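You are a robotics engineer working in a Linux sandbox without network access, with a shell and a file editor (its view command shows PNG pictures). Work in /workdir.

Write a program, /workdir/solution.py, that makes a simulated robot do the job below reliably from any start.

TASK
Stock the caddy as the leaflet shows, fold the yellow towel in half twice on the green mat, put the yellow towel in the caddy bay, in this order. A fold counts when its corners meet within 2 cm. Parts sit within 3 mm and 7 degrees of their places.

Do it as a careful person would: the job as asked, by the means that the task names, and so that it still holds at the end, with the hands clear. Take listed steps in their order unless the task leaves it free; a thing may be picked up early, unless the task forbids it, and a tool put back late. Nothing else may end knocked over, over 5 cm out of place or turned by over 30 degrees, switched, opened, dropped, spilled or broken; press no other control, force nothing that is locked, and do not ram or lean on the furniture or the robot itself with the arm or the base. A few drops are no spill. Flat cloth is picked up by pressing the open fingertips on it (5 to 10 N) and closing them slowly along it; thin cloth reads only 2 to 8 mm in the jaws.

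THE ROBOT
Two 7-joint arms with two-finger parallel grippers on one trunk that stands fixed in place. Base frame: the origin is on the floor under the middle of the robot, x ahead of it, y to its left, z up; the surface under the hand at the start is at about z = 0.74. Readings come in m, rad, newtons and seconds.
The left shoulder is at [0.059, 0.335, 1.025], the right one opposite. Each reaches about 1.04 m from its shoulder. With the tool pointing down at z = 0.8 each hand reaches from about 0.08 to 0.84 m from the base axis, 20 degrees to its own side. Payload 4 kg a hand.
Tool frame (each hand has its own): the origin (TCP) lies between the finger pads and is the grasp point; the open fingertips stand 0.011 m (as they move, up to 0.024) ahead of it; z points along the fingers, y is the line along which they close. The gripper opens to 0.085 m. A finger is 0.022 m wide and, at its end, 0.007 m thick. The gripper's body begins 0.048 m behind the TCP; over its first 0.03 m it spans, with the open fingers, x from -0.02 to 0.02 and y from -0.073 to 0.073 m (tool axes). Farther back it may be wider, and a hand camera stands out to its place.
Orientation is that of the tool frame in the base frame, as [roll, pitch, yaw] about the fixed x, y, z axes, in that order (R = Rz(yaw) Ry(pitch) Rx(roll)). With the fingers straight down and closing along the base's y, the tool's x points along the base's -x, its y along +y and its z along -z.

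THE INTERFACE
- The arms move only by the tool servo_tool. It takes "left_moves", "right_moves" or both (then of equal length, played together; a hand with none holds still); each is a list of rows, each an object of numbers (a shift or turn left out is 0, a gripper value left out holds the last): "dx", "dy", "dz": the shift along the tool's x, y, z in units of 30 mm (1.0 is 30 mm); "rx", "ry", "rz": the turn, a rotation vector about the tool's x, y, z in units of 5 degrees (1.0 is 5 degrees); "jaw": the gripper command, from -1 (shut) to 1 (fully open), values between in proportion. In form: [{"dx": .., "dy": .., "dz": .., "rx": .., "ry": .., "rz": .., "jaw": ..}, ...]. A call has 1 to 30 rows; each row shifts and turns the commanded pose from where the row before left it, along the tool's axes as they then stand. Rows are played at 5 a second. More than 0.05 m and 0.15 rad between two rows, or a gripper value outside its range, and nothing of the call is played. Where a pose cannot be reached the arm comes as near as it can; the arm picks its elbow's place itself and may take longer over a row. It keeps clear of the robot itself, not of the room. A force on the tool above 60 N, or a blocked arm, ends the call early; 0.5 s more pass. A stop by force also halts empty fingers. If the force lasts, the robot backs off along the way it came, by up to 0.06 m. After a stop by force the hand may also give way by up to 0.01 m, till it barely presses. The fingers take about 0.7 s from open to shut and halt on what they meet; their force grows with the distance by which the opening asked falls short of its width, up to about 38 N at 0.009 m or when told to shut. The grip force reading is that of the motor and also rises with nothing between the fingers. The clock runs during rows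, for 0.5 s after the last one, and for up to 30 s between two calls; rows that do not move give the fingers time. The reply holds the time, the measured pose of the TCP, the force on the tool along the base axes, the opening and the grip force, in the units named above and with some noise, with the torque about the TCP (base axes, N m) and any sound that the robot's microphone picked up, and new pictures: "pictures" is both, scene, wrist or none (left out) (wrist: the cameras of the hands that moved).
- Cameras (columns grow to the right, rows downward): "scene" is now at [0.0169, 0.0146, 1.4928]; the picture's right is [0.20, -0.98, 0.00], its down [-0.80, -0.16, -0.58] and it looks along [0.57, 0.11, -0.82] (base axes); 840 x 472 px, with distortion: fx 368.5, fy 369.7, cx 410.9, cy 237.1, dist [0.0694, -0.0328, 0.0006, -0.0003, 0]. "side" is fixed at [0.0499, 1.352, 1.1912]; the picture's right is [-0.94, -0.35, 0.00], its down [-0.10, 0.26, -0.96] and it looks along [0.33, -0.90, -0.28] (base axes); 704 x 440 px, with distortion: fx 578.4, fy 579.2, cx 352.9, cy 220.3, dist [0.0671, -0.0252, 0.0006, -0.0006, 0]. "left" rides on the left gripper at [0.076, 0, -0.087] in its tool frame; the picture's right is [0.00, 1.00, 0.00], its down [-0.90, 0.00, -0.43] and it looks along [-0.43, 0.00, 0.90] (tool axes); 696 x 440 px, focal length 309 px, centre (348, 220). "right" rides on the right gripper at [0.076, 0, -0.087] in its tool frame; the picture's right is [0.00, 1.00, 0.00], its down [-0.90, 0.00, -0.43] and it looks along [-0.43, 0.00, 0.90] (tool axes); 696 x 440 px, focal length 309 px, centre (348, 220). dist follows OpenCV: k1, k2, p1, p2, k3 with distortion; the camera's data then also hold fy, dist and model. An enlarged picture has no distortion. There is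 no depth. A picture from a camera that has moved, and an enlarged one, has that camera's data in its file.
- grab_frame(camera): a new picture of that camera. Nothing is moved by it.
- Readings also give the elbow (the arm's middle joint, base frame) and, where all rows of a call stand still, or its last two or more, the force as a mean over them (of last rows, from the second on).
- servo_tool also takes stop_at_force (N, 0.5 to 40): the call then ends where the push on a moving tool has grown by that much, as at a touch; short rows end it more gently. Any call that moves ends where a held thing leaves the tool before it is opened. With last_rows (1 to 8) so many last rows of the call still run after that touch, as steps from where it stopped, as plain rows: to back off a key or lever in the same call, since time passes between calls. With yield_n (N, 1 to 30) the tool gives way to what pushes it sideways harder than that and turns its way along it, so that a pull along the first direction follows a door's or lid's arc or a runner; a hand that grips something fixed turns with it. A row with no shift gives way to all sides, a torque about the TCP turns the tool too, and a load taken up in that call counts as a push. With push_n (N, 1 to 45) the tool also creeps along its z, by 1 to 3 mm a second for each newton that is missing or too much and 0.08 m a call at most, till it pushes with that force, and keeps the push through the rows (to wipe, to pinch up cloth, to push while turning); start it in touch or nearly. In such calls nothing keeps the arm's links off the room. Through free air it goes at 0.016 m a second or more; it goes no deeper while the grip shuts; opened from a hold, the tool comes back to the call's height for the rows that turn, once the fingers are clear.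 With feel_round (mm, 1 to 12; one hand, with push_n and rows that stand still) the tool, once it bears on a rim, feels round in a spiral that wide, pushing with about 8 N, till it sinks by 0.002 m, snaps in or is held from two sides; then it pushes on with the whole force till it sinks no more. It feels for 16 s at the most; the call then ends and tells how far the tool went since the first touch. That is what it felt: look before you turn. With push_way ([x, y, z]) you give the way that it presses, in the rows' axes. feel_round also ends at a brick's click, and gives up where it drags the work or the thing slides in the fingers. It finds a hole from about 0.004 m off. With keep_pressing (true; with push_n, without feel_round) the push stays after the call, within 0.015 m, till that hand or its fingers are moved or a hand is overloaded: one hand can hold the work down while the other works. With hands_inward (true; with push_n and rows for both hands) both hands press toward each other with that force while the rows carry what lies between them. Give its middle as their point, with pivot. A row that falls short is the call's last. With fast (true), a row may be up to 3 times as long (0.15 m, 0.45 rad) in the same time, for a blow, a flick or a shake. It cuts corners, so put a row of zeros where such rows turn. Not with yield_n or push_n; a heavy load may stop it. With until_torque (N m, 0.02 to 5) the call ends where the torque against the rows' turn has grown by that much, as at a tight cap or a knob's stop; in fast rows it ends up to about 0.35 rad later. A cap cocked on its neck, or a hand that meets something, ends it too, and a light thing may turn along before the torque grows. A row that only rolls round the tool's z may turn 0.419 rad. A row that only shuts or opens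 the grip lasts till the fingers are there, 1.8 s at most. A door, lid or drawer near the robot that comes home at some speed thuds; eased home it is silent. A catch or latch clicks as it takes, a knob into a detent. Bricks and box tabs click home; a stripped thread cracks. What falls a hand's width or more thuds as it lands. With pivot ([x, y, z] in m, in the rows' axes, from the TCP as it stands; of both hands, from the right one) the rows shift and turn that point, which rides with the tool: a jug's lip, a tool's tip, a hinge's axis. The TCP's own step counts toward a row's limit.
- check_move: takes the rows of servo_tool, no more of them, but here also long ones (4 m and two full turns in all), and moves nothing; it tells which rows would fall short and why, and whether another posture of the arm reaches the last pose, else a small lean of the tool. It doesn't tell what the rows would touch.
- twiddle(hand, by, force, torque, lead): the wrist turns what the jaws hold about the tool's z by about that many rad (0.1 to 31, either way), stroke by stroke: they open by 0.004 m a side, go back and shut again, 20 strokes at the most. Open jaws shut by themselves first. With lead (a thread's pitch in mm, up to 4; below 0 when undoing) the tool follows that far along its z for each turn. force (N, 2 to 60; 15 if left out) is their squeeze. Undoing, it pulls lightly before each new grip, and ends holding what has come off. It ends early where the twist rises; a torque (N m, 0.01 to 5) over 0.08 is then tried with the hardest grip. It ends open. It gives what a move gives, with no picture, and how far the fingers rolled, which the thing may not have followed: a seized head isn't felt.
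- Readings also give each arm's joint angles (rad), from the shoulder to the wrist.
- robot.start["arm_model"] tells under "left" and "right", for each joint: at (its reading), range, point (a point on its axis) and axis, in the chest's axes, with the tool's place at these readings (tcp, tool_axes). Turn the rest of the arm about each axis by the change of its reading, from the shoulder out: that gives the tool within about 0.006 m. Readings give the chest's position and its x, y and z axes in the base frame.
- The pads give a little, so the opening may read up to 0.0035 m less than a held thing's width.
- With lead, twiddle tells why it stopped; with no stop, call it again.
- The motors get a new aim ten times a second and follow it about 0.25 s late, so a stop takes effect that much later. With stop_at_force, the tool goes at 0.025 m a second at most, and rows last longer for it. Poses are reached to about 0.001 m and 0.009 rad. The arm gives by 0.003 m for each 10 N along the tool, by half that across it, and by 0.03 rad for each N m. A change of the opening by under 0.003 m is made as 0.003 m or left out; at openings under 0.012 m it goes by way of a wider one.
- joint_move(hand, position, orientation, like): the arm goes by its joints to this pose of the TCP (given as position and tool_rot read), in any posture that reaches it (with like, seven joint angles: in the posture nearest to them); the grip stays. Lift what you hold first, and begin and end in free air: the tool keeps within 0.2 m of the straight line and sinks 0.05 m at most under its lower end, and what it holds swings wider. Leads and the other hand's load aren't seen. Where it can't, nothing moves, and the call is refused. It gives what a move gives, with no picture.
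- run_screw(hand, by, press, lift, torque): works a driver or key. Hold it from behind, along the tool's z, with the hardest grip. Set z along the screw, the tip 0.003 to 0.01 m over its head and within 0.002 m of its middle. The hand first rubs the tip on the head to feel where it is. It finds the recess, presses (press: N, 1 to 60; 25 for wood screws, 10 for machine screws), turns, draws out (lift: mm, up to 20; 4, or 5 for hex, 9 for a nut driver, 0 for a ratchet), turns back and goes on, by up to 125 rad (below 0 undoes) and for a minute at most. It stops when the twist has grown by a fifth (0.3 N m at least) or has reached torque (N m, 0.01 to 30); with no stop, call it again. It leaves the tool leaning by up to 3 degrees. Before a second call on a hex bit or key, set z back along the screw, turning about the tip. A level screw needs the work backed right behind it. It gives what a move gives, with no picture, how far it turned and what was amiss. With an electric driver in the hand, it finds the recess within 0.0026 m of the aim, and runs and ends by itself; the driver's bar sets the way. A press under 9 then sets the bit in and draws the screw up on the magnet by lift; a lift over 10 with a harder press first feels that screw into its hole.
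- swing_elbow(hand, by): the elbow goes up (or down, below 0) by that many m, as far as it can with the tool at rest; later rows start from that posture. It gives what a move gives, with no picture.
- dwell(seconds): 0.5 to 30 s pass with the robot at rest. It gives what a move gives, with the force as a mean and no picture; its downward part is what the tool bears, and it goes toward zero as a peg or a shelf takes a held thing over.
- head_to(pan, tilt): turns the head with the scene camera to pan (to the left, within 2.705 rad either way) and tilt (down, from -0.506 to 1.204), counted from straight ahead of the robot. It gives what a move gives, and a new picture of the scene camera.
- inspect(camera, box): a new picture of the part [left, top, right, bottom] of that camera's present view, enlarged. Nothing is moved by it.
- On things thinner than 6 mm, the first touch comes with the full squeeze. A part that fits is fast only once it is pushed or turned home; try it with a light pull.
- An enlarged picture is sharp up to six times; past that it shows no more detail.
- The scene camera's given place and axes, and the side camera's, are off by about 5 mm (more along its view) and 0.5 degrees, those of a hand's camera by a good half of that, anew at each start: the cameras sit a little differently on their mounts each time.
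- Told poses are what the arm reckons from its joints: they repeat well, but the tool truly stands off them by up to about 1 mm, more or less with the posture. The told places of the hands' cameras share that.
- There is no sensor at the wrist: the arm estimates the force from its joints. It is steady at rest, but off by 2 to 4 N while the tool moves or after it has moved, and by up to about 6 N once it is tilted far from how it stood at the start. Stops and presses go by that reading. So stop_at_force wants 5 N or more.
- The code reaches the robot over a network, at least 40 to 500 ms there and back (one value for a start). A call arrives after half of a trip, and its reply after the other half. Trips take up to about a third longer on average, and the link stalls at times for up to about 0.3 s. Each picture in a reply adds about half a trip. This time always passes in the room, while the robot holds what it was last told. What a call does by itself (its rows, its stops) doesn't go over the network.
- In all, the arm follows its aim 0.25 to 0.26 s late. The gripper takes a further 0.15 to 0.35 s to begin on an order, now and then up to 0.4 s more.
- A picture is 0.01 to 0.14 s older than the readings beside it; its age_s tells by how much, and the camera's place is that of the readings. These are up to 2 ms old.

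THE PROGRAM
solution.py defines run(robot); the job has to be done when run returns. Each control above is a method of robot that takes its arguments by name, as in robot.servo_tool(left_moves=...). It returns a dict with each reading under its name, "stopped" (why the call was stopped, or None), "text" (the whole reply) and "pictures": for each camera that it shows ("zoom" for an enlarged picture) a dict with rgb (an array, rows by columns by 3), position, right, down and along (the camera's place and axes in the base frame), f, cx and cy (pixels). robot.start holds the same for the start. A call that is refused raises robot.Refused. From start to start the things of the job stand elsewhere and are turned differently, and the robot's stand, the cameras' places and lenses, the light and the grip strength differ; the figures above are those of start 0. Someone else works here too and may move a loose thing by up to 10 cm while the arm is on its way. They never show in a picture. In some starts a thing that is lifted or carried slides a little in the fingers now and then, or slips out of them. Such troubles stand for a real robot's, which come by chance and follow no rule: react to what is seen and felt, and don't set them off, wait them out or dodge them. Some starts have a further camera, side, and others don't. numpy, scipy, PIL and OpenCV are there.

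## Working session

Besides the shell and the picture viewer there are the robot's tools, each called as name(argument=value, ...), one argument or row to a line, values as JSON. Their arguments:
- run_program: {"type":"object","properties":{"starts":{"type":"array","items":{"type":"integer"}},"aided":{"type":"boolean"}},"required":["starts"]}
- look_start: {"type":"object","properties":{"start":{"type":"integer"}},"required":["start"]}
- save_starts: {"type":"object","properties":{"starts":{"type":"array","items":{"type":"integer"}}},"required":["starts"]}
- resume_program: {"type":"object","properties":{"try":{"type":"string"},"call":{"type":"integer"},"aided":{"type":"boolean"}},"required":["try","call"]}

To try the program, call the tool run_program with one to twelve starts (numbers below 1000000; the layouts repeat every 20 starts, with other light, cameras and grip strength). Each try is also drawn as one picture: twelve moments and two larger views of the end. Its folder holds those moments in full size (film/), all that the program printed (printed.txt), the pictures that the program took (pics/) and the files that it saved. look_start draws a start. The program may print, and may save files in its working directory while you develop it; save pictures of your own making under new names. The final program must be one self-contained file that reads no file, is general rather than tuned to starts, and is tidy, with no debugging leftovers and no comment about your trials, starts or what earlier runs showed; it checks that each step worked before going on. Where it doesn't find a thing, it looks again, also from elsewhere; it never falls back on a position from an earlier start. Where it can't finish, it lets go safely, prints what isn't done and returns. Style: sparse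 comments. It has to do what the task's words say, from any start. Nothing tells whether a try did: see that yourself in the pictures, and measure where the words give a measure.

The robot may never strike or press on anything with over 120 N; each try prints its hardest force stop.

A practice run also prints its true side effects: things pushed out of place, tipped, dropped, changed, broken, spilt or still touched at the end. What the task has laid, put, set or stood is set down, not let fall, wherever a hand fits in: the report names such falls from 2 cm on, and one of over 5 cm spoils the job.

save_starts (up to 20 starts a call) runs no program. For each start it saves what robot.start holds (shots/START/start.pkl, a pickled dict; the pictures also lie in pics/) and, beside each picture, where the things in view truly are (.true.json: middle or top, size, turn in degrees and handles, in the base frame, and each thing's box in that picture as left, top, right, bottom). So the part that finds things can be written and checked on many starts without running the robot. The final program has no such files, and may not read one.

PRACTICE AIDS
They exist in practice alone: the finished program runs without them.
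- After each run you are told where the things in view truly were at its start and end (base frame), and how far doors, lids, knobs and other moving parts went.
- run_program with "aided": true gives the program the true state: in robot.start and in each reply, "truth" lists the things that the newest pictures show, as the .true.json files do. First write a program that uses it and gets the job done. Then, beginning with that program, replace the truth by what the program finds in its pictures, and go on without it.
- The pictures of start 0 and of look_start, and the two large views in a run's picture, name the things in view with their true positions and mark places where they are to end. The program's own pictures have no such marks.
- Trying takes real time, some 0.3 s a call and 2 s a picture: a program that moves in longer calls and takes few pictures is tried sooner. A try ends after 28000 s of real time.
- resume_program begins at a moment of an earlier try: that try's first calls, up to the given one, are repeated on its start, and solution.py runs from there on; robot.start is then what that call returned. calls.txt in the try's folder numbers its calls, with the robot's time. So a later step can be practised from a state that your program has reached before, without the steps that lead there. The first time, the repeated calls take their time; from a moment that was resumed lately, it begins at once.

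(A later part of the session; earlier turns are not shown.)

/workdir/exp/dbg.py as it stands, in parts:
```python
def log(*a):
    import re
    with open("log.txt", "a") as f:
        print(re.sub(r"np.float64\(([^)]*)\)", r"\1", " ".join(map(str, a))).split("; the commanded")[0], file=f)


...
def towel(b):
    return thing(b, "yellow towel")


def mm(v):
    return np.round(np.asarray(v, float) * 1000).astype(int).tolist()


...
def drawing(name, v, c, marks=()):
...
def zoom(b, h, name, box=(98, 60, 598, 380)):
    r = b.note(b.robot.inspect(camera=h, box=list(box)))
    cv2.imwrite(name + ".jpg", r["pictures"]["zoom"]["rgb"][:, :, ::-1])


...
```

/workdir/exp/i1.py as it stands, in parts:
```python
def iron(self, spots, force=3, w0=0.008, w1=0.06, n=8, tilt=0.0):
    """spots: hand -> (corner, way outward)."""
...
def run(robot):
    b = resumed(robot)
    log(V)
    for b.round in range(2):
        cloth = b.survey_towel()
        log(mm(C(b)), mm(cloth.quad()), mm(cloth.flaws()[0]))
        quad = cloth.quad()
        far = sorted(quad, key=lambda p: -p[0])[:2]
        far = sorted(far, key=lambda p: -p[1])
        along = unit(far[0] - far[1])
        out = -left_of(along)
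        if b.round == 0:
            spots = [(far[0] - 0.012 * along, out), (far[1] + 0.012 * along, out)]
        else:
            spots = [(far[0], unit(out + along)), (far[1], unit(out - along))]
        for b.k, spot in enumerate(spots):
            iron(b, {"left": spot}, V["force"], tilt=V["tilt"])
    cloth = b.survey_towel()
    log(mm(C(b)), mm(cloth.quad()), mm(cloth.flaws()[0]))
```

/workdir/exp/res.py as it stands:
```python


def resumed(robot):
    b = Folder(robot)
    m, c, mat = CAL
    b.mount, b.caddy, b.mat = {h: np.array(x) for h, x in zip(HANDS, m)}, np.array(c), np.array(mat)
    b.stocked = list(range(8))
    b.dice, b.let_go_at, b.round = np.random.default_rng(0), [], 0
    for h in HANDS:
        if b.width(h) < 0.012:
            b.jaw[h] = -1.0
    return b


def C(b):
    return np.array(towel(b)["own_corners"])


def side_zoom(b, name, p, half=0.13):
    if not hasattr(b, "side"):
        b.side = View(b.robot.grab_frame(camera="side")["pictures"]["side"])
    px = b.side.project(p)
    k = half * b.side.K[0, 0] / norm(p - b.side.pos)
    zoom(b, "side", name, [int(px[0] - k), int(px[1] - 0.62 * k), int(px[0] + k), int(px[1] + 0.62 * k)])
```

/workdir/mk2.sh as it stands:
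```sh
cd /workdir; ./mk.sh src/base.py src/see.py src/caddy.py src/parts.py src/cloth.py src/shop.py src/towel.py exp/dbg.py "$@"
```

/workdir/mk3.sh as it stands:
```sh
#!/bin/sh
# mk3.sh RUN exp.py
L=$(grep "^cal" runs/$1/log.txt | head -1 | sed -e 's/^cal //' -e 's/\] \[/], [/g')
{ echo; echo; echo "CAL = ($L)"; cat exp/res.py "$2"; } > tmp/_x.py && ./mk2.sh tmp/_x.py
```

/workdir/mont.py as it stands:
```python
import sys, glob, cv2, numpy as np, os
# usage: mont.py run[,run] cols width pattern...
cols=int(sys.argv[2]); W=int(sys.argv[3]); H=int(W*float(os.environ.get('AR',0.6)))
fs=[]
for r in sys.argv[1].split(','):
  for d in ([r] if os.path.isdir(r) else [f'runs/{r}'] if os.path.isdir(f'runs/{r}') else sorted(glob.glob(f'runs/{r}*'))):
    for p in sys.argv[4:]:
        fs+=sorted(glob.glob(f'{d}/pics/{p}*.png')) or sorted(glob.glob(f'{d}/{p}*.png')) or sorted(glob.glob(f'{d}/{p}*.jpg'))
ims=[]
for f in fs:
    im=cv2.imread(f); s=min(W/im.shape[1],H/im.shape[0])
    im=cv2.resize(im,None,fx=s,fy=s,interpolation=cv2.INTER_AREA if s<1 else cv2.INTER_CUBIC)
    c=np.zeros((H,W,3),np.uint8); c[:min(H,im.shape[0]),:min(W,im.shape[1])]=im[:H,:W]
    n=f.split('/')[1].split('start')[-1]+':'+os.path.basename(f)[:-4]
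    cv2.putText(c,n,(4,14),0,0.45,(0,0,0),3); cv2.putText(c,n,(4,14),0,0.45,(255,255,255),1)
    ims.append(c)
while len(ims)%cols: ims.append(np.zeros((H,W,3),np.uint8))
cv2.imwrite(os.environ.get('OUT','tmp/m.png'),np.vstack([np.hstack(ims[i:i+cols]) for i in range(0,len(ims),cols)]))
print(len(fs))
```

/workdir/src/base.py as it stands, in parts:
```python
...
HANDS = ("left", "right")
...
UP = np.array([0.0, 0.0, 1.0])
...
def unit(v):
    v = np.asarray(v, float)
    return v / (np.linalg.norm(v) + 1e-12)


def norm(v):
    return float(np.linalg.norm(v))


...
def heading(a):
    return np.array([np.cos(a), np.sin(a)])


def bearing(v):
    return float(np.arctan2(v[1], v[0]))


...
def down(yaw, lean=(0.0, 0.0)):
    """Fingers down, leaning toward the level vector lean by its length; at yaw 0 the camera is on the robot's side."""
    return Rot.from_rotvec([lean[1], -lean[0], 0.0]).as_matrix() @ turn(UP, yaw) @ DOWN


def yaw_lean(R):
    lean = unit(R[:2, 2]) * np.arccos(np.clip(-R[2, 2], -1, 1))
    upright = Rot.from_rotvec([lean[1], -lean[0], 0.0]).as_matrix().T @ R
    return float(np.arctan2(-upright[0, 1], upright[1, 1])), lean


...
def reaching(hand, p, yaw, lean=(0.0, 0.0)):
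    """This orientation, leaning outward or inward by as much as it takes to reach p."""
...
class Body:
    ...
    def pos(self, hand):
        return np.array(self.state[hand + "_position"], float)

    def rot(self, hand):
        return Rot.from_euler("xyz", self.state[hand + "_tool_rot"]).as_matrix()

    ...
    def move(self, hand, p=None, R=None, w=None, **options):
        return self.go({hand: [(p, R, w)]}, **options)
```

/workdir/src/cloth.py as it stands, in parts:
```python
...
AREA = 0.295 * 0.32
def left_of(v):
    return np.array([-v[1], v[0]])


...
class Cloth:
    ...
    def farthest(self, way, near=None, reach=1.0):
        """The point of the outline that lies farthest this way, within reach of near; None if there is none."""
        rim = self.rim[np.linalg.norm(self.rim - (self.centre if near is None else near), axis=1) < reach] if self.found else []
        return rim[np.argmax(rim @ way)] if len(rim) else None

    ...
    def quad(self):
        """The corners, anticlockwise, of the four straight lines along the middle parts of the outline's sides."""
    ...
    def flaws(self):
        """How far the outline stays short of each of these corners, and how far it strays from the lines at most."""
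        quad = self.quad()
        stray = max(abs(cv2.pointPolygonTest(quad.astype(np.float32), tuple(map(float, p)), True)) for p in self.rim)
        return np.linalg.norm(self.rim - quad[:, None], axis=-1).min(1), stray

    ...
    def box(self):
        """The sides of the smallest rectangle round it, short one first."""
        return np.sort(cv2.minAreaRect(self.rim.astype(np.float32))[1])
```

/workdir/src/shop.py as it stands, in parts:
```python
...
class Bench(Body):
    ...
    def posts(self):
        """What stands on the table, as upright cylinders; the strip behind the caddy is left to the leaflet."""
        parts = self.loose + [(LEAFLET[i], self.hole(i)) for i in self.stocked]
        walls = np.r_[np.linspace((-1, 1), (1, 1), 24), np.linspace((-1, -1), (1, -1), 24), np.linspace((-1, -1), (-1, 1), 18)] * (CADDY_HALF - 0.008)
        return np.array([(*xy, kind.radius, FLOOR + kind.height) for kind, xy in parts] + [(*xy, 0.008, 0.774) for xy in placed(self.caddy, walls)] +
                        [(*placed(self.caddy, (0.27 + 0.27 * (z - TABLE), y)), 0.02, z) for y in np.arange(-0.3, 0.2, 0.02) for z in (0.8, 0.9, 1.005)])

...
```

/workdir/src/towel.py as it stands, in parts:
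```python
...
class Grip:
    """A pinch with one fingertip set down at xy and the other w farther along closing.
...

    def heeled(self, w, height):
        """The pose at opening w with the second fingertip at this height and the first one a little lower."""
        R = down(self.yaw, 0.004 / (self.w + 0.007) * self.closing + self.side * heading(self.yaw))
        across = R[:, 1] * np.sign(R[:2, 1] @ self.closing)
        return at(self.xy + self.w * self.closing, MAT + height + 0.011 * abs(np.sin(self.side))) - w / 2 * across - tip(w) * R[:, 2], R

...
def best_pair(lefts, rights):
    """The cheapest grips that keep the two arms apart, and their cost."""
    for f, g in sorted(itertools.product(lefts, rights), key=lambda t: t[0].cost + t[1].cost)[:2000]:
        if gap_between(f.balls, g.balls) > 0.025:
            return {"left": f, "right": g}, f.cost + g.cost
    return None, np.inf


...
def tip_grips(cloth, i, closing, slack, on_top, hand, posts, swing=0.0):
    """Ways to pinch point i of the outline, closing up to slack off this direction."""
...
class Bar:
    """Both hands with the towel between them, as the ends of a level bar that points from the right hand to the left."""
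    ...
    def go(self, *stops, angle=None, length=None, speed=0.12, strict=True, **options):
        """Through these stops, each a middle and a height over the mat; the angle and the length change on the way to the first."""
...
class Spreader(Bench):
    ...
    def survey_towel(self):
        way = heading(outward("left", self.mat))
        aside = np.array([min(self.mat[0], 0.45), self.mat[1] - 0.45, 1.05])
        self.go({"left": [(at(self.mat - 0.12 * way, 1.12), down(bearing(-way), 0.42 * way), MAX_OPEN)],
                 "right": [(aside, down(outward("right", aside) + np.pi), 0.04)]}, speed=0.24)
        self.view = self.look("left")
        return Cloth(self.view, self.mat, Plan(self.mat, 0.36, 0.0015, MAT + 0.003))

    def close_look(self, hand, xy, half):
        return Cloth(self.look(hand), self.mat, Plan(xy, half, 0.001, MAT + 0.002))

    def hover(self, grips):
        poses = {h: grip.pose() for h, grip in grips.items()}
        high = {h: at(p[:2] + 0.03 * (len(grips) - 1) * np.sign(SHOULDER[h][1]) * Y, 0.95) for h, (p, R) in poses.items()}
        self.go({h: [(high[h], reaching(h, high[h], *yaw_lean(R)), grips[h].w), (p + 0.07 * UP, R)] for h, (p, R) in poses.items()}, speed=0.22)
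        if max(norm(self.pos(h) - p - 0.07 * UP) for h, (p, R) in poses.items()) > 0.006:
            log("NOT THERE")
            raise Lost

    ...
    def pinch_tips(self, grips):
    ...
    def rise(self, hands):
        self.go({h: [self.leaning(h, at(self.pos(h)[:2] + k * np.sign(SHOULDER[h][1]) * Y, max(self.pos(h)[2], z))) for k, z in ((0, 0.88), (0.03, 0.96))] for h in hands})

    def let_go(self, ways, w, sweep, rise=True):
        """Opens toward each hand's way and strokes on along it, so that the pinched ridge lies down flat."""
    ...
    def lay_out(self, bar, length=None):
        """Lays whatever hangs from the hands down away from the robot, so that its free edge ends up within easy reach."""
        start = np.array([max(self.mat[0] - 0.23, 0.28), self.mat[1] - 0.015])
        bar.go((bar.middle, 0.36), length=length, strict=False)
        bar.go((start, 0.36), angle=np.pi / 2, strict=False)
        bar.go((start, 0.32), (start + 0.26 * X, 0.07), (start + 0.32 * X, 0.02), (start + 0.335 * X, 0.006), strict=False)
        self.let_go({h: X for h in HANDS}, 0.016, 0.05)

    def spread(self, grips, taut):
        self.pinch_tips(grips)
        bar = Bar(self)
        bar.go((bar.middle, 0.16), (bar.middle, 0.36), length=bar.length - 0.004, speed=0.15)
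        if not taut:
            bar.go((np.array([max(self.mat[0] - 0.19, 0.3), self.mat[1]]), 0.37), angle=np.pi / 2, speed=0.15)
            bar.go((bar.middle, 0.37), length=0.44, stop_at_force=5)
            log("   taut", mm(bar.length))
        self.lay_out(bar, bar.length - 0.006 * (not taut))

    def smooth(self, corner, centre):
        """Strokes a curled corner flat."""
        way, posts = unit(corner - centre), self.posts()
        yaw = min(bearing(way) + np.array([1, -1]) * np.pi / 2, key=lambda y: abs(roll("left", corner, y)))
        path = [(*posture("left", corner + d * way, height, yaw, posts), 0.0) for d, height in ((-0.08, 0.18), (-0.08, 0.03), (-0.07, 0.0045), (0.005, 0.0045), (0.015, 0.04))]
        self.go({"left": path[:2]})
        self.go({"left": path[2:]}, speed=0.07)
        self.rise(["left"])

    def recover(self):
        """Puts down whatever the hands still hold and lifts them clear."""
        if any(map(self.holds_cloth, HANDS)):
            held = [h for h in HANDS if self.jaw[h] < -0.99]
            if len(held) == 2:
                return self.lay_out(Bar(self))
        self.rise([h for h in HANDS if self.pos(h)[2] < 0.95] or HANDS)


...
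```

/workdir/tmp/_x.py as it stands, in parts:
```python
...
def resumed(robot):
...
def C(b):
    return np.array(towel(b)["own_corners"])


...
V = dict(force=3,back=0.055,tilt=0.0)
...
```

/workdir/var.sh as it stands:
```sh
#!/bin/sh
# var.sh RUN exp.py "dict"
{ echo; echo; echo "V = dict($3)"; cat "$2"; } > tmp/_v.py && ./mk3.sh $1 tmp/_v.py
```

View /workdir/tmp/m.png

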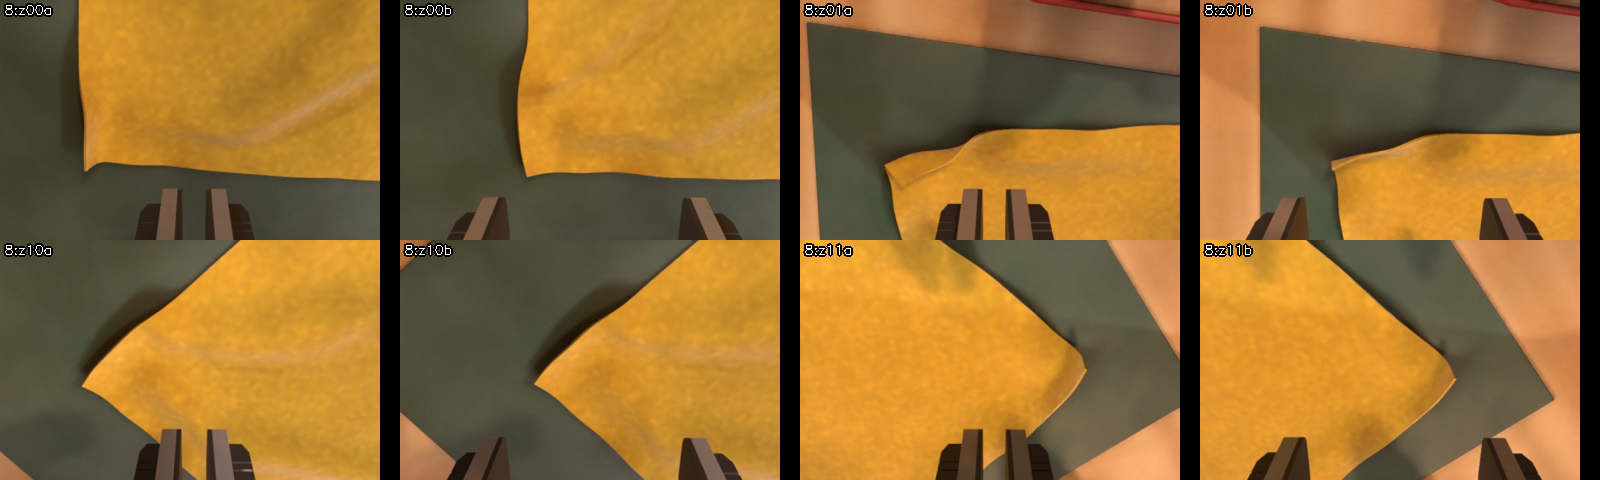

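```bash
cd /workdir && python3 - <<'E'
s=open('exp/i1.py').read()
i=s.index('        if b.round == 0:')
s=s[:i]+'''        if b.round == 0:
            spots = [(far[0] - V["inset"] * along, out), (far[1] + V["inset"] * along, out)]
        else:
            spots = [(far[0] - V["inset"] * out, along), (far[1] - V["inset"] * out, -along)]
        for b.k, spot in enumerate(spots):
            iron(b, {"left": spot}, V["force"], w1=0.085, n=10, tilt=V["tilt"])
    cloth = b.survey_towel()
    log(mm(C(b)), mm(cloth.quad()), mm(cloth.flaws()[0]))
'''
open('exp/i1.py','w').write(s)
E
./var.sh 040_start8 exp/i1.py "force=4,back=0.083,tilt=0.0,inset=0.007"
```

```text
(no output)
```

resume_program(
  try="040_start8",
  call=225,
  aided=true,
)

```text
start 8: the program ran to its end; ended at 490 s after 34 calls; force stops 0; side effects: none; picture: runs/049_start8/film.png
truly, at the start (base frame, m): mix oil bottle middle [0.571, -0.223, 0.789], turned -146.0 degrees; mix oil bottle middle [0.35, -0.217, 0.789], turned -45.0 degrees; fuel stabilizer bottle middle [0.486, -0.24, 0.796], turned 133.0 degrees; grease jar middle [0.667, -0.335, 0.769], turned 144.0 degrees; plug socket middle [0.485, -0.39, 0.771], turned 5.0 degrees; long spark plug middle [0.41, -0.232, 0.787], turned 0.0 degrees; long spark plug middle [0.41, -0.28, 0.787], turned 0.0 degrees; tire gauge middle [0.41, -0.328, 0.808], turned 0.0 degrees; yellow towel middle [0.613, 0.236, 0.763], its own corners [[0.589, 0.254, 0.743], [0.564, 0.139, 0.768], [0.552, 0.18, 0.773], [0.699, 0.285, 0.743]], 24% lying open; green mat top [0.55, 0.285, 0.742], turned -90.0 degrees; caddy bay top [0.469, -0.06, 0.744], turned -90.0 degrees; tractor caddy middle [0.525, -0.06, 0.757], turned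 -90.0 degrees
truly, at the end (base frame, m): mix oil bottle middle [0.652, 0.021, 0.793], turned -125.0 degrees; mix oil bottle middle [0.651, -0.038, 0.793], turned -5.0 degrees; fuel stabilizer bottle middle [0.652, -0.097, 0.8], turned -177.0 degrees; grease jar middle [0.59, 0.019, 0.773], turned 154.0 degrees; plug socket middle [0.591, -0.039, 0.775], turned -26.0 degrees; long spark plug middle [0.591, -0.141, 0.787], turned 30.0 degrees; long spark plug middle [0.592, -0.092, 0.787], turned -30.0 degrees; tire gauge middle [0.652, -0.15, 0.807], turned 30.0 degrees; yellow towel middle [0.586, 0.259, 0.745], its own corners [[0.441, 0.094, 0.743], [0.734, 0.114, 0.759], [0.726, 0.416, 0.755], [0.449, 0.414, 0.743]], 94% lying open; green mat top [0.55, 0.285, 0.742], turned -90.0 degrees; caddy bay top [0.469, -0.06, 0.744], turned -90.0 degrees; tractor caddy middle [0.525, -0.06, 0.757], turned -90.0 degrees
```

```bash
cd /workdir && cat runs/049_start8/log.txt; python3 mont.py 049_start8 4 400 z
```

```text
{'force': 4, 'back': 0.083, 'tilt': 0.0, 'inset': 0.007}
[[444, 88, 743], [722, 144, 756], [689, 421, 757], [405, 395, 743]] [[689, 423], [400, 402], [436, 75], [731, 115]] [1, 10, 14, 11]
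   ironed [([650, 411, 2], array([-0.9, -1. ,  2.2]))]
   ironed [([690, 116, 2], array([-3.9,  0. ,  4.9]))]
[[441, 94, 743], [733, 132, 757], [734, 404, 756], [449, 414, 743]] [[444, 422], [436, 86], [727, 109], [705, 414]] [12, 10, 6, 2]
   ironed [([700, 373, 2], array([ 1.4, -2.1,  3.6]))]
   ironed [([718, 150, 2], array([-1.5,  3.3,  5.9]))]
[[441, 94, 743], [734, 114, 759], [726, 416, 755], [449, 414, 743]] [[719, 417], [444, 420], [435, 91], [732, 98]] [1, 10, 6, 2]
8
```

View /workdir/tmp/m.png

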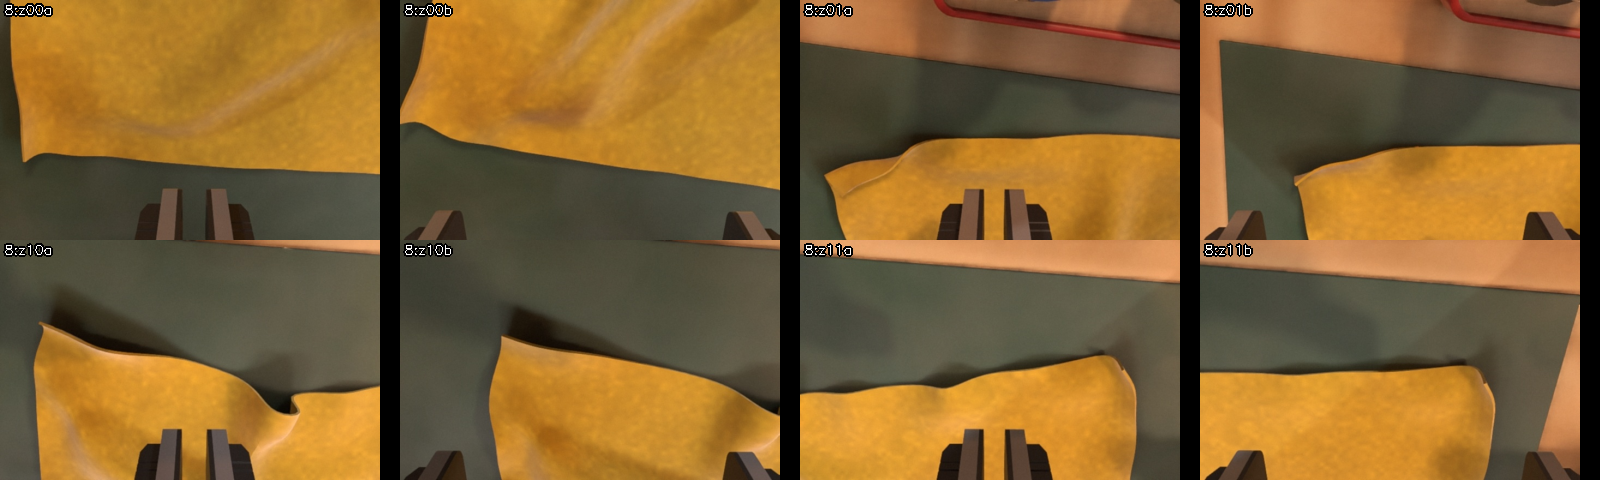

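```bash
cd /workdir && cat > exp/i2.py <<'E'


def run(robot):
    b = resumed(robot)
    log(V)
    for b.round, (h, back) in enumerate(V["cases"] + [(0, 0)]):
        cloth = b.survey_towel()
        log(mm(C(b)), "area %.2f" % (cloth.area / AREA), mm(cloth.box()), mm(cloth.flaws()[0]), mm(cloth.flaws()[1]))
        drawing("it%02d" % b.round, b.view, cloth)
        if not h:
            break
        log("case", h, back)
        near = sorted(sorted(cloth.quad(), key=lambda p: p[0])[:2], key=lambda p: -p[1])
        ends = [int(np.argmin(np.linalg.norm(cloth.rim - p, axis=1))) for p in near]
        grips, _ = best_pair(*(tip_grips(cloth, k, -left_of(near[0] - near[1]), 0.1, False, hand, b.posts()) for hand, k in zip(HANDS, ends)))
        try:
            b.pinch_tips(grips)
        except Lost:
            b.recover()
            continue
        bar = Bar(b)
        bar.go((bar.middle, 0.16), (bar.middle, 0.36), length=bar.length - 0.004, speed=0.15)
        start = np.array([max(b.mat[0] - 0.23, 0.28), b.mat[1] - 0.0])
        bar.go((start, 0.36), angle=np.pi / 2, strict=False)
        bar.go((start, 0.32), (start + 0.26 * X, max(h, 0.07)), (start + 0.32 * X, h), (start + (0.32 - back) * X, h), strict=False)
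        log("   lean", [yaw_lean(b.rot(k))[1].round(2) for k in HANDS])
        b.go({k: [(None, None, 0.03)] + [(None,)] * 4 for k in HANDS})
        b.rise(HANDS)
E
./var.sh 040_start8 exp/i2.py "cases=[(0.05,0),(0.08,0),(0.03,0.008)]"
```

```text
(no output)
```

resume_program(
  try="040_start8",
  call=225,
  aided=true,
)

```text
start 8: the program ran to its end; ended at 531 s after 41 calls; force stops 0; side effects: none; picture: runs/050_start8/film.png
truly, at the start (base frame, m): mix oil bottle middle [0.571, -0.223, 0.789], turned -146.0 degrees; mix oil bottle middle [0.35, -0.217, 0.789], turned -45.0 degrees; fuel stabilizer bottle middle [0.486, -0.24, 0.796], turned 133.0 degrees; grease jar middle [0.667, -0.335, 0.769], turned 144.0 degrees; plug socket middle [0.485, -0.39, 0.771], turned 5.0 degrees; long spark plug middle [0.41, -0.232, 0.787], turned 0.0 degrees; long spark plug middle [0.41, -0.28, 0.787], turned 0.0 degrees; tire gauge middle [0.41, -0.328, 0.808], turned 0.0 degrees; yellow towel middle [0.613, 0.236, 0.763], its own corners [[0.589, 0.254, 0.743], [0.564, 0.139, 0.768], [0.552, 0.18, 0.773], [0.699, 0.285, 0.743]], 24% lying open; green mat top [0.55, 0.285, 0.742], turned -90.0 degrees; caddy bay top [0.469, -0.06, 0.744], turned -90.0 degrees; tractor caddy middle [0.525, -0.06, 0.757], turned -90.0 degrees
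truly, at the end (base frame, m): mix oil bottle middle [0.652, 0.021, 0.793], turned -125.0 degrees; mix oil bottle middle [0.651, -0.038, 0.793], turned -5.0 degrees; fuel stabilizer bottle middle [0.652, -0.097, 0.8], turned -177.0 degrees; grease jar middle [0.59, 0.019, 0.773], turned 154.0 degrees; plug socket middle [0.591, -0.039, 0.775], turned -26.0 degrees; long spark plug middle [0.591, -0.141, 0.787], turned 30.0 degrees; long spark plug middle [0.592, -0.092, 0.787], turned -30.0 degrees; tire gauge middle [0.652, -0.15, 0.807], turned 30.0 degrees; yellow towel middle [0.527, 0.289, 0.745], its own corners [[0.63, 0.129, 0.746], [0.403, 0.159, 0.753], [0.416, 0.449, 0.743], [0.636, 0.446, 0.749]], 86% lying open; green mat top [0.55, 0.285, 0.742], turned -90.0 degrees; caddy bay top [0.469, -0.06, 0.744], turned -90.0 degrees; tractor caddy middle [0.525, -0.06, 0.757], turned -90.0 degrees
```

```bash
cd /workdir && cat runs/050_start8/log.txt; AR=1 python3 mont.py 050_start8 4 380 it
```

```text
{'cases': [(0.05, 0), (0.08, 0), (0.03, 0.008)]}
[[444, 88, 743], [722, 144, 756], [689, 421, 757], [405, 395, 743]] area 1.00 [304, 329] [2, 10, 14, 11] 10
case 0.05 0
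   down [3.5, 0.8] [1.0, 5.2] [0.0, 0.0]
   pinched [0.0033, 0.0108]
   lean [array([0., 0.]), array([0.14, 0.14])]
[[637, 124, 747], [421, 157, 744], [414, 444, 743], [639, 445, 746]] area 0.91 [271, 334] [12, 30, 2, 4] 22
case 0.08 0
   down [2.5, 0.8] [1.1, 4.5] [0.0, 0.0]
   pinched [0.0024, 0.0027]
   lean [array([ 0., -0.]), array([0.15, 0.21])]
[[453, 108, 743], [655, 140, 749], [655, 438, 745], [417, 408, 743]] area 0.89 [272, 331] [5, 13, 11, 3] 9
case 0.03 0.008
   down [1.1, 0.9] [5.3, 3.5] [0.0, 0.0]
   pinched [0.0024, 0.0108]
   lean [array([0., 0.]), array([0.14, 0.07])]
[[630, 129, 746], [403, 159, 753], [416, 449, 743], [636, 446, 749]] area 0.91 [267, 334] [12, 25, 0, 1] 17
4
```

View /workdir/tmp/m.png

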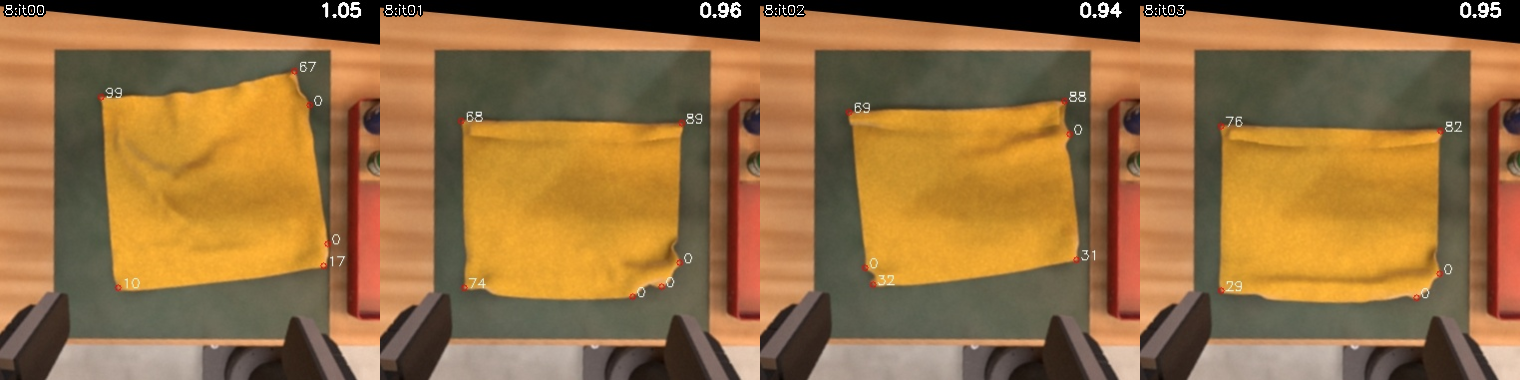

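```bash
cd /workdir && python3 - <<'E'
s=open('src/towel.py').read()
i=s.index('    def smooth(self'); j=s.index('    def recover(self')
s=s[:i]+'''    def iron(self, cloth, xy, way):
        """One fingertip holds the cloth while the other strokes down the rim, which a grip has left standing near xy."""
        out = unit(xy - cloth.centre)
        corner = cloth.farthest(out, xy, 0.09)
        if corner is None:
            return
        ways = [g for off in (0, 0.3, -0.3, 0.6, -0.6) for way in [heading(bearing(way) + off)]
                for g in Grip(corner - 0.011 * out + 0.02 * way, -way, 0.07).ways("left", self.posts(), cost=abs(off), side_cost=0.3)]
        if not ways:
            return
        grip = min(ways, key=lambda g: g.cost)
        self.hover({"left": grip}, 0.008)
        seen = self.close_look("left", corner, 0.1).farthest(out, corner, 0.03)
        grip.xy = grip.xy + (0 if seen is None else seen - corner)
        path = [(*grip.heeled(w, 0.007, -0.0015), w) for w in np.linspace(0.008, grip.w, 8)]
        self.go({"left": [grip.heeled(0.008, 0.03, -0.0015), path[0]]}, speed=0.1)
        self.go({"left": path[:1] * 3 + path + [(None,)] * 2}, push_n=4)
        self.move("left", self.pos("left") + 0.05 * UP, speed=0.1)

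'''+s[j:]
s=s.replace('''    def heeled(self, w, height):
        """The pose at opening w with the second fingertip at this height and the first one a little lower."""
        R = down(self.yaw, 0.004 / (self.w + 0.007) * self.closing + self.side * heading(self.yaw))''','''    def heeled(self, w, height, dip=0.004):
        """The pose at opening w with the second fingertip at this height, and the first one lower by up to dip."""
        R = down(self.yaw, dip / ((self.w if dip > 0 else w) + 0.007) * self.closing + self.side * heading(self.yaw))''')
s=s.replace('''    def hover(self, grips):''','''    def hover(self, grips, w=None):''').replace("reaching(h, high[h], *yaw_lean(R)), grips[h].w)","reaching(h, high[h], *yaw_lean(R)), w or grips[h].w)")
s=s.replace('''        self.pinch_tips(grips)
        bar = Bar(self)
        bar.go((bar.middle, 0.16)''','''        self.pinch_tips(grips)
        bar = Bar(self)
        along = heading(bar.angle)
        strokes = [np.array([abs(g.closing @ left_of(along)), -g.closing @ along]) for g in grips.values()]
        bar.go((bar.middle, 0.16)''')
s=s.replace('''        self.lay_out(bar, bar.length - 0.006 * (not taut))
''','''        self.lay_out(bar, bar.length - 0.006 * (not taut))
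        self.creases = list(zip(self.let_go_at, strokes))
''')
s=s.replace("self.let_go({h: X for h in HANDS}, 0.016, 0.05)","self.let_go({h: X for h in HANDS}, 0.016, 0.03)")
open('src/towel.py','w').write(s)
E
cat > exp/i3.py <<'E'


def state(b, tag):
    cloth = b.survey_towel()
    log(tag, b.state["clock"], mm(C(b)), "area %.2f" % (cloth.area / AREA), mm(cloth.box()), mm(cloth.flaws()[0]), mm(cloth.flaws()[1]))
    b.round += 1
    drawing("it%02d" % b.round, b.view, cloth)
    return cloth


def run(robot):
    b = resumed(robot)
    b.creases = [(np.array([0.69, 0.42]), X), (np.array([0.72, 0.13]), -Y)]
    for k in range(4):
        cloth = state(b, "laid")
        for xy, way in b.creases:
            b.iron(cloth, xy, way)
            zoom(b, "left", "z%02d%d" % (b.round, xy[1] * 10), (198, 100, 498, 290))
        b.rise(["left"])
        cloth = state(b, "ironed")
        if k == 3:
            break
        near = sorted(sorted(cloth.quad(), key=lambda p: p[0])[:2], key=lambda p: -p[1])
        ends = [int(np.argmin(np.linalg.norm(cloth.rim - p, axis=1))) for p in near]
        grips, _ = best_pair(*(tip_grips(cloth, k, -left_of(near[0] - near[1]), 0.1, False, hand, b.posts()) for hand, k in zip(HANDS, ends)))
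        try:
            b.spread(grips, True)
        except Lost:
            b.recover()
E
./mk3.sh 040_start8 exp/i3.py
```

```text
(no output)
```

resume_program(
  try="040_start8",
  call=225,
  aided=true,
)

```text
start 8: the program crashed; ended at 434 s after 2 calls; force stops 0; side effects: none; picture: runs/051_start8/film.png
truly, at the start (base frame, m): mix oil bottle middle [0.571, -0.223, 0.789], turned -146.0 degrees; mix oil bottle middle [0.35, -0.217, 0.789], turned -45.0 degrees; fuel stabilizer bottle middle [0.486, -0.24, 0.796], turned 133.0 degrees; grease jar middle [0.667, -0.335, 0.769], turned 144.0 degrees; plug socket middle [0.485, -0.39, 0.771], turned 5.0 degrees; long spark plug middle [0.41, -0.232, 0.787], turned 0.0 degrees; long spark plug middle [0.41, -0.28, 0.787], turned 0.0 degrees; tire gauge middle [0.41, -0.328, 0.808], turned 0.0 degrees; yellow towel middle [0.613, 0.236, 0.763], its own corners [[0.589, 0.254, 0.743], [0.564, 0.139, 0.768], [0.552, 0.18, 0.773], [0.699, 0.285, 0.743]], 24% lying open; green mat top [0.55, 0.285, 0.742], turned -90.0 degrees; caddy bay top [0.469, -0.06, 0.744], turned -90.0 degrees; tractor caddy middle [0.525, -0.06, 0.757], turned -90.0 degrees
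truly, at the end (base frame, m): mix oil bottle middle [0.652, 0.021, 0.793], turned -125.0 degrees; mix oil bottle middle [0.651, -0.038, 0.793], turned -5.0 degrees; fuel stabilizer bottle middle [0.652, -0.097, 0.8], turned -177.0 degrees; grease jar middle [0.59, 0.019, 0.773], turned 154.0 degrees; plug socket middle [0.591, -0.039, 0.775], turned -26.0 degrees; long spark plug middle [0.591, -0.141, 0.787], turned 30.0 degrees; long spark plug middle [0.592, -0.092, 0.787], turned -30.0 degrees; tire gauge middle [0.652, -0.15, 0.807], turned 30.0 degrees; yellow towel middle [0.565, 0.255, 0.745], its own corners [[0.444, 0.088, 0.743], [0.722, 0.144, 0.756], [0.689, 0.421, 0.757], [0.405, 0.395, 0.743]], 95% lying open; green mat top [0.55, 0.285, 0.742], turned -90.0 degrees; caddy bay top [0.469, -0.06, 0.744], turned -90.0 degrees; tractor caddy middle [0.525, -0.06, 0.757], turned -90.0 degrees
Traceback (most recent call last):
  File "solution.py", line 1560, in run
    b.iron(cloth, xy, way)
    ~~~~~~^^^^^^^^^^^^^^^^
  File "solution.py", line 1174, in iron
    ways = [g for off in (0, 0.3, -0.3, 0.6, -0.6) for way in [heading(bearing(way) + off)]
                                                                               ^^^
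UnboundLocalError: cannot access local variable 'way' where it is not associated with a value
```

```bash
cd /workdir && cat runs/051_start8/log.txt; AR=0.8 python3 mont.py 051_start8 4 380 it z
```

```text
laid 434.0 [[444, 88, 743], [722, 144, 756], [689, 421, 757], [405, 395, 743]] area 1.00 [304, 329] [1, 10, 14, 11] 10
1
```

View /workdir/tmp/m.png

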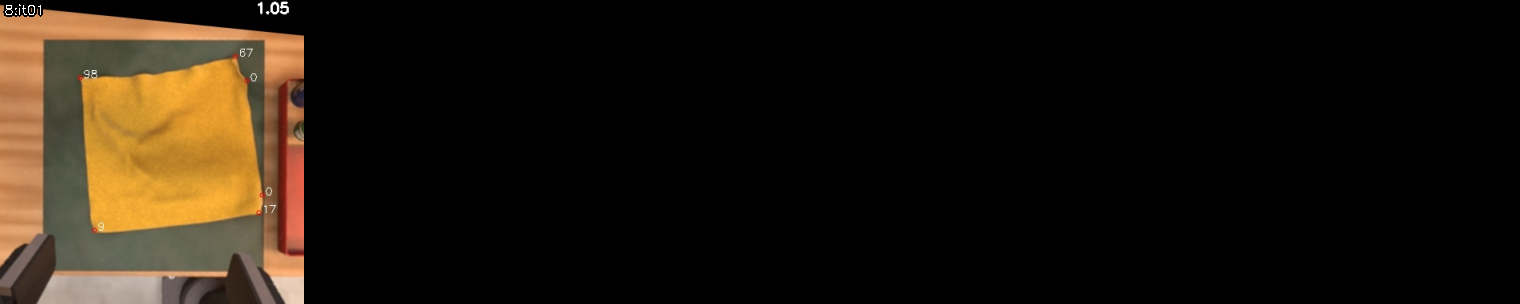

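```bash
cd /workdir && python3 - <<'E'
s=open('src/towel.py').read()
s=s.replace('''for way in [heading(bearing(way) + off)]
                for g in Grip(corner - 0.011 * out + 0.02 * way, -way, 0.07)''','''for d in [heading(bearing(way) + off)]
                for g in Grip(corner - 0.011 * out + 0.02 * d, -d, 0.07)''')
open('src/towel.py','w').write(s)
E
./mk3.sh 040_start8 exp/i3.py
```

```text
(no output)
```

resume_program(
  try="040_start8",
  call=225,
  aided=true,
)

```text
start 8: the program ran to its end; ended at 647 s after 105 calls; force stops 0; side effects: none; picture: runs/052_start8/film.png
truly, at the start (base frame, m): mix oil bottle middle [0.571, -0.223, 0.789], turned -146.0 degrees; mix oil bottle middle [0.35, -0.217, 0.789], turned -45.0 degrees; fuel stabilizer bottle middle [0.486, -0.24, 0.796], turned 133.0 degrees; grease jar middle [0.667, -0.335, 0.769], turned 144.0 degrees; plug socket middle [0.485, -0.39, 0.771], turned 5.0 degrees; long spark plug middle [0.41, -0.232, 0.787], turned 0.0 degrees; long spark plug middle [0.41, -0.28, 0.787], turned 0.0 degrees; tire gauge middle [0.41, -0.328, 0.808], turned 0.0 degrees; yellow towel middle [0.613, 0.236, 0.763], its own corners [[0.589, 0.254, 0.743], [0.564, 0.139, 0.768], [0.552, 0.18, 0.773], [0.699, 0.285, 0.743]], 24% lying open; green mat top [0.55, 0.285, 0.742], turned -90.0 degrees; caddy bay top [0.469, -0.06, 0.744], turned -90.0 degrees; tractor caddy middle [0.525, -0.06, 0.757], turned -90.0 degrees
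truly, at the end (base frame, m): mix oil bottle middle [0.652, 0.021, 0.793], turned -125.0 degrees; mix oil bottle middle [0.651, -0.038, 0.793], turned -5.0 degrees; fuel stabilizer bottle middle [0.652, -0.097, 0.8], turned -177.0 degrees; grease jar middle [0.59, 0.019, 0.773], turned 154.0 degrees; plug socket middle [0.591, -0.039, 0.775], turned -26.0 degrees; long spark plug middle [0.591, -0.141, 0.787], turned 30.0 degrees; long spark plug middle [0.592, -0.092, 0.787], turned -30.0 degrees; tire gauge middle [0.652, -0.15, 0.807], turned 30.0 degrees; yellow towel middle [0.568, 0.258, 0.745], its own corners [[0.459, 0.086, 0.743], [0.723, 0.113, 0.757], [0.701, 0.429, 0.752], [0.409, 0.403, 0.743]], 95% lying open; green mat top [0.55, 0.285, 0.742], turned -90.0 degrees; caddy bay top [0.469, -0.06, 0.744], turned -90.0 degrees; tractor caddy middle [0.525, -0.06, 0.757], turned -90.0 degrees
```

```bash
cd /workdir && cat runs/052_start8/log.txt; AR=0.8 python3 mont.py 052_start8 4 380 it z
```

```text
laid 434.0 [[444, 88, 743], [722, 144, 756], [689, 421, 757], [405, 395, 743]] area 1.00 [304, 329] [2, 10, 14, 11] 10
ironed 460.6 [[444, 88, 743], [729, 124, 759], [692, 423, 746], [405, 395, 743]] area 1.01 [304, 328] [1, 11, 11, 2] 9
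   down [1.1, 0.7] [6.0, 4.2] [0.0, 0.0]
   pinched [0.0024, 0.0108]
laid 496.2 [[686, 110, 754], [417, 125, 743], [401, 439, 743], [677, 409, 759]] area 1.02 [302, 332] [5, 18, 4, 15] 12
ironed 524.3 [[685, 109, 755], [417, 125, 743], [401, 439, 743], [688, 418, 760]] area 1.02 [302, 332] [5, 18, 6, 6] 13
   down [0.9, 0.7] [5.6, 5.9] [0.0, 0.0]
   pinched [0.0024, 0.0033]
laid 559.9 [[430, 84, 743], [703, 117, 762], [674, 426, 756], [405, 408, 743]] area 1.03 [301, 332] [2, 12, 6, 11] 8
ironed 590.7 [[441, 81, 743], [725, 118, 759], [699, 429, 754], [411, 409, 743]] area 1.02 [305, 333] [2, 8, 6, 2] 19
   down [3.2, 0.6] [1.7, 4.4] [0.0, 0.0]
   pinched [0.0, 0.0027]
laid 616.9 [[459, 87, 743], [717, 114, 760], [699, 430, 754], [409, 403, 743]] area 0.99 [300, 329] [1, 10, 3, 5] 16
ironed 647.1 [[459, 86, 743], [723, 113, 757], [701, 429, 752], [409, 403, 743]] area 1.00 [301, 332] [1, 10, 1, 3] 18
16
```

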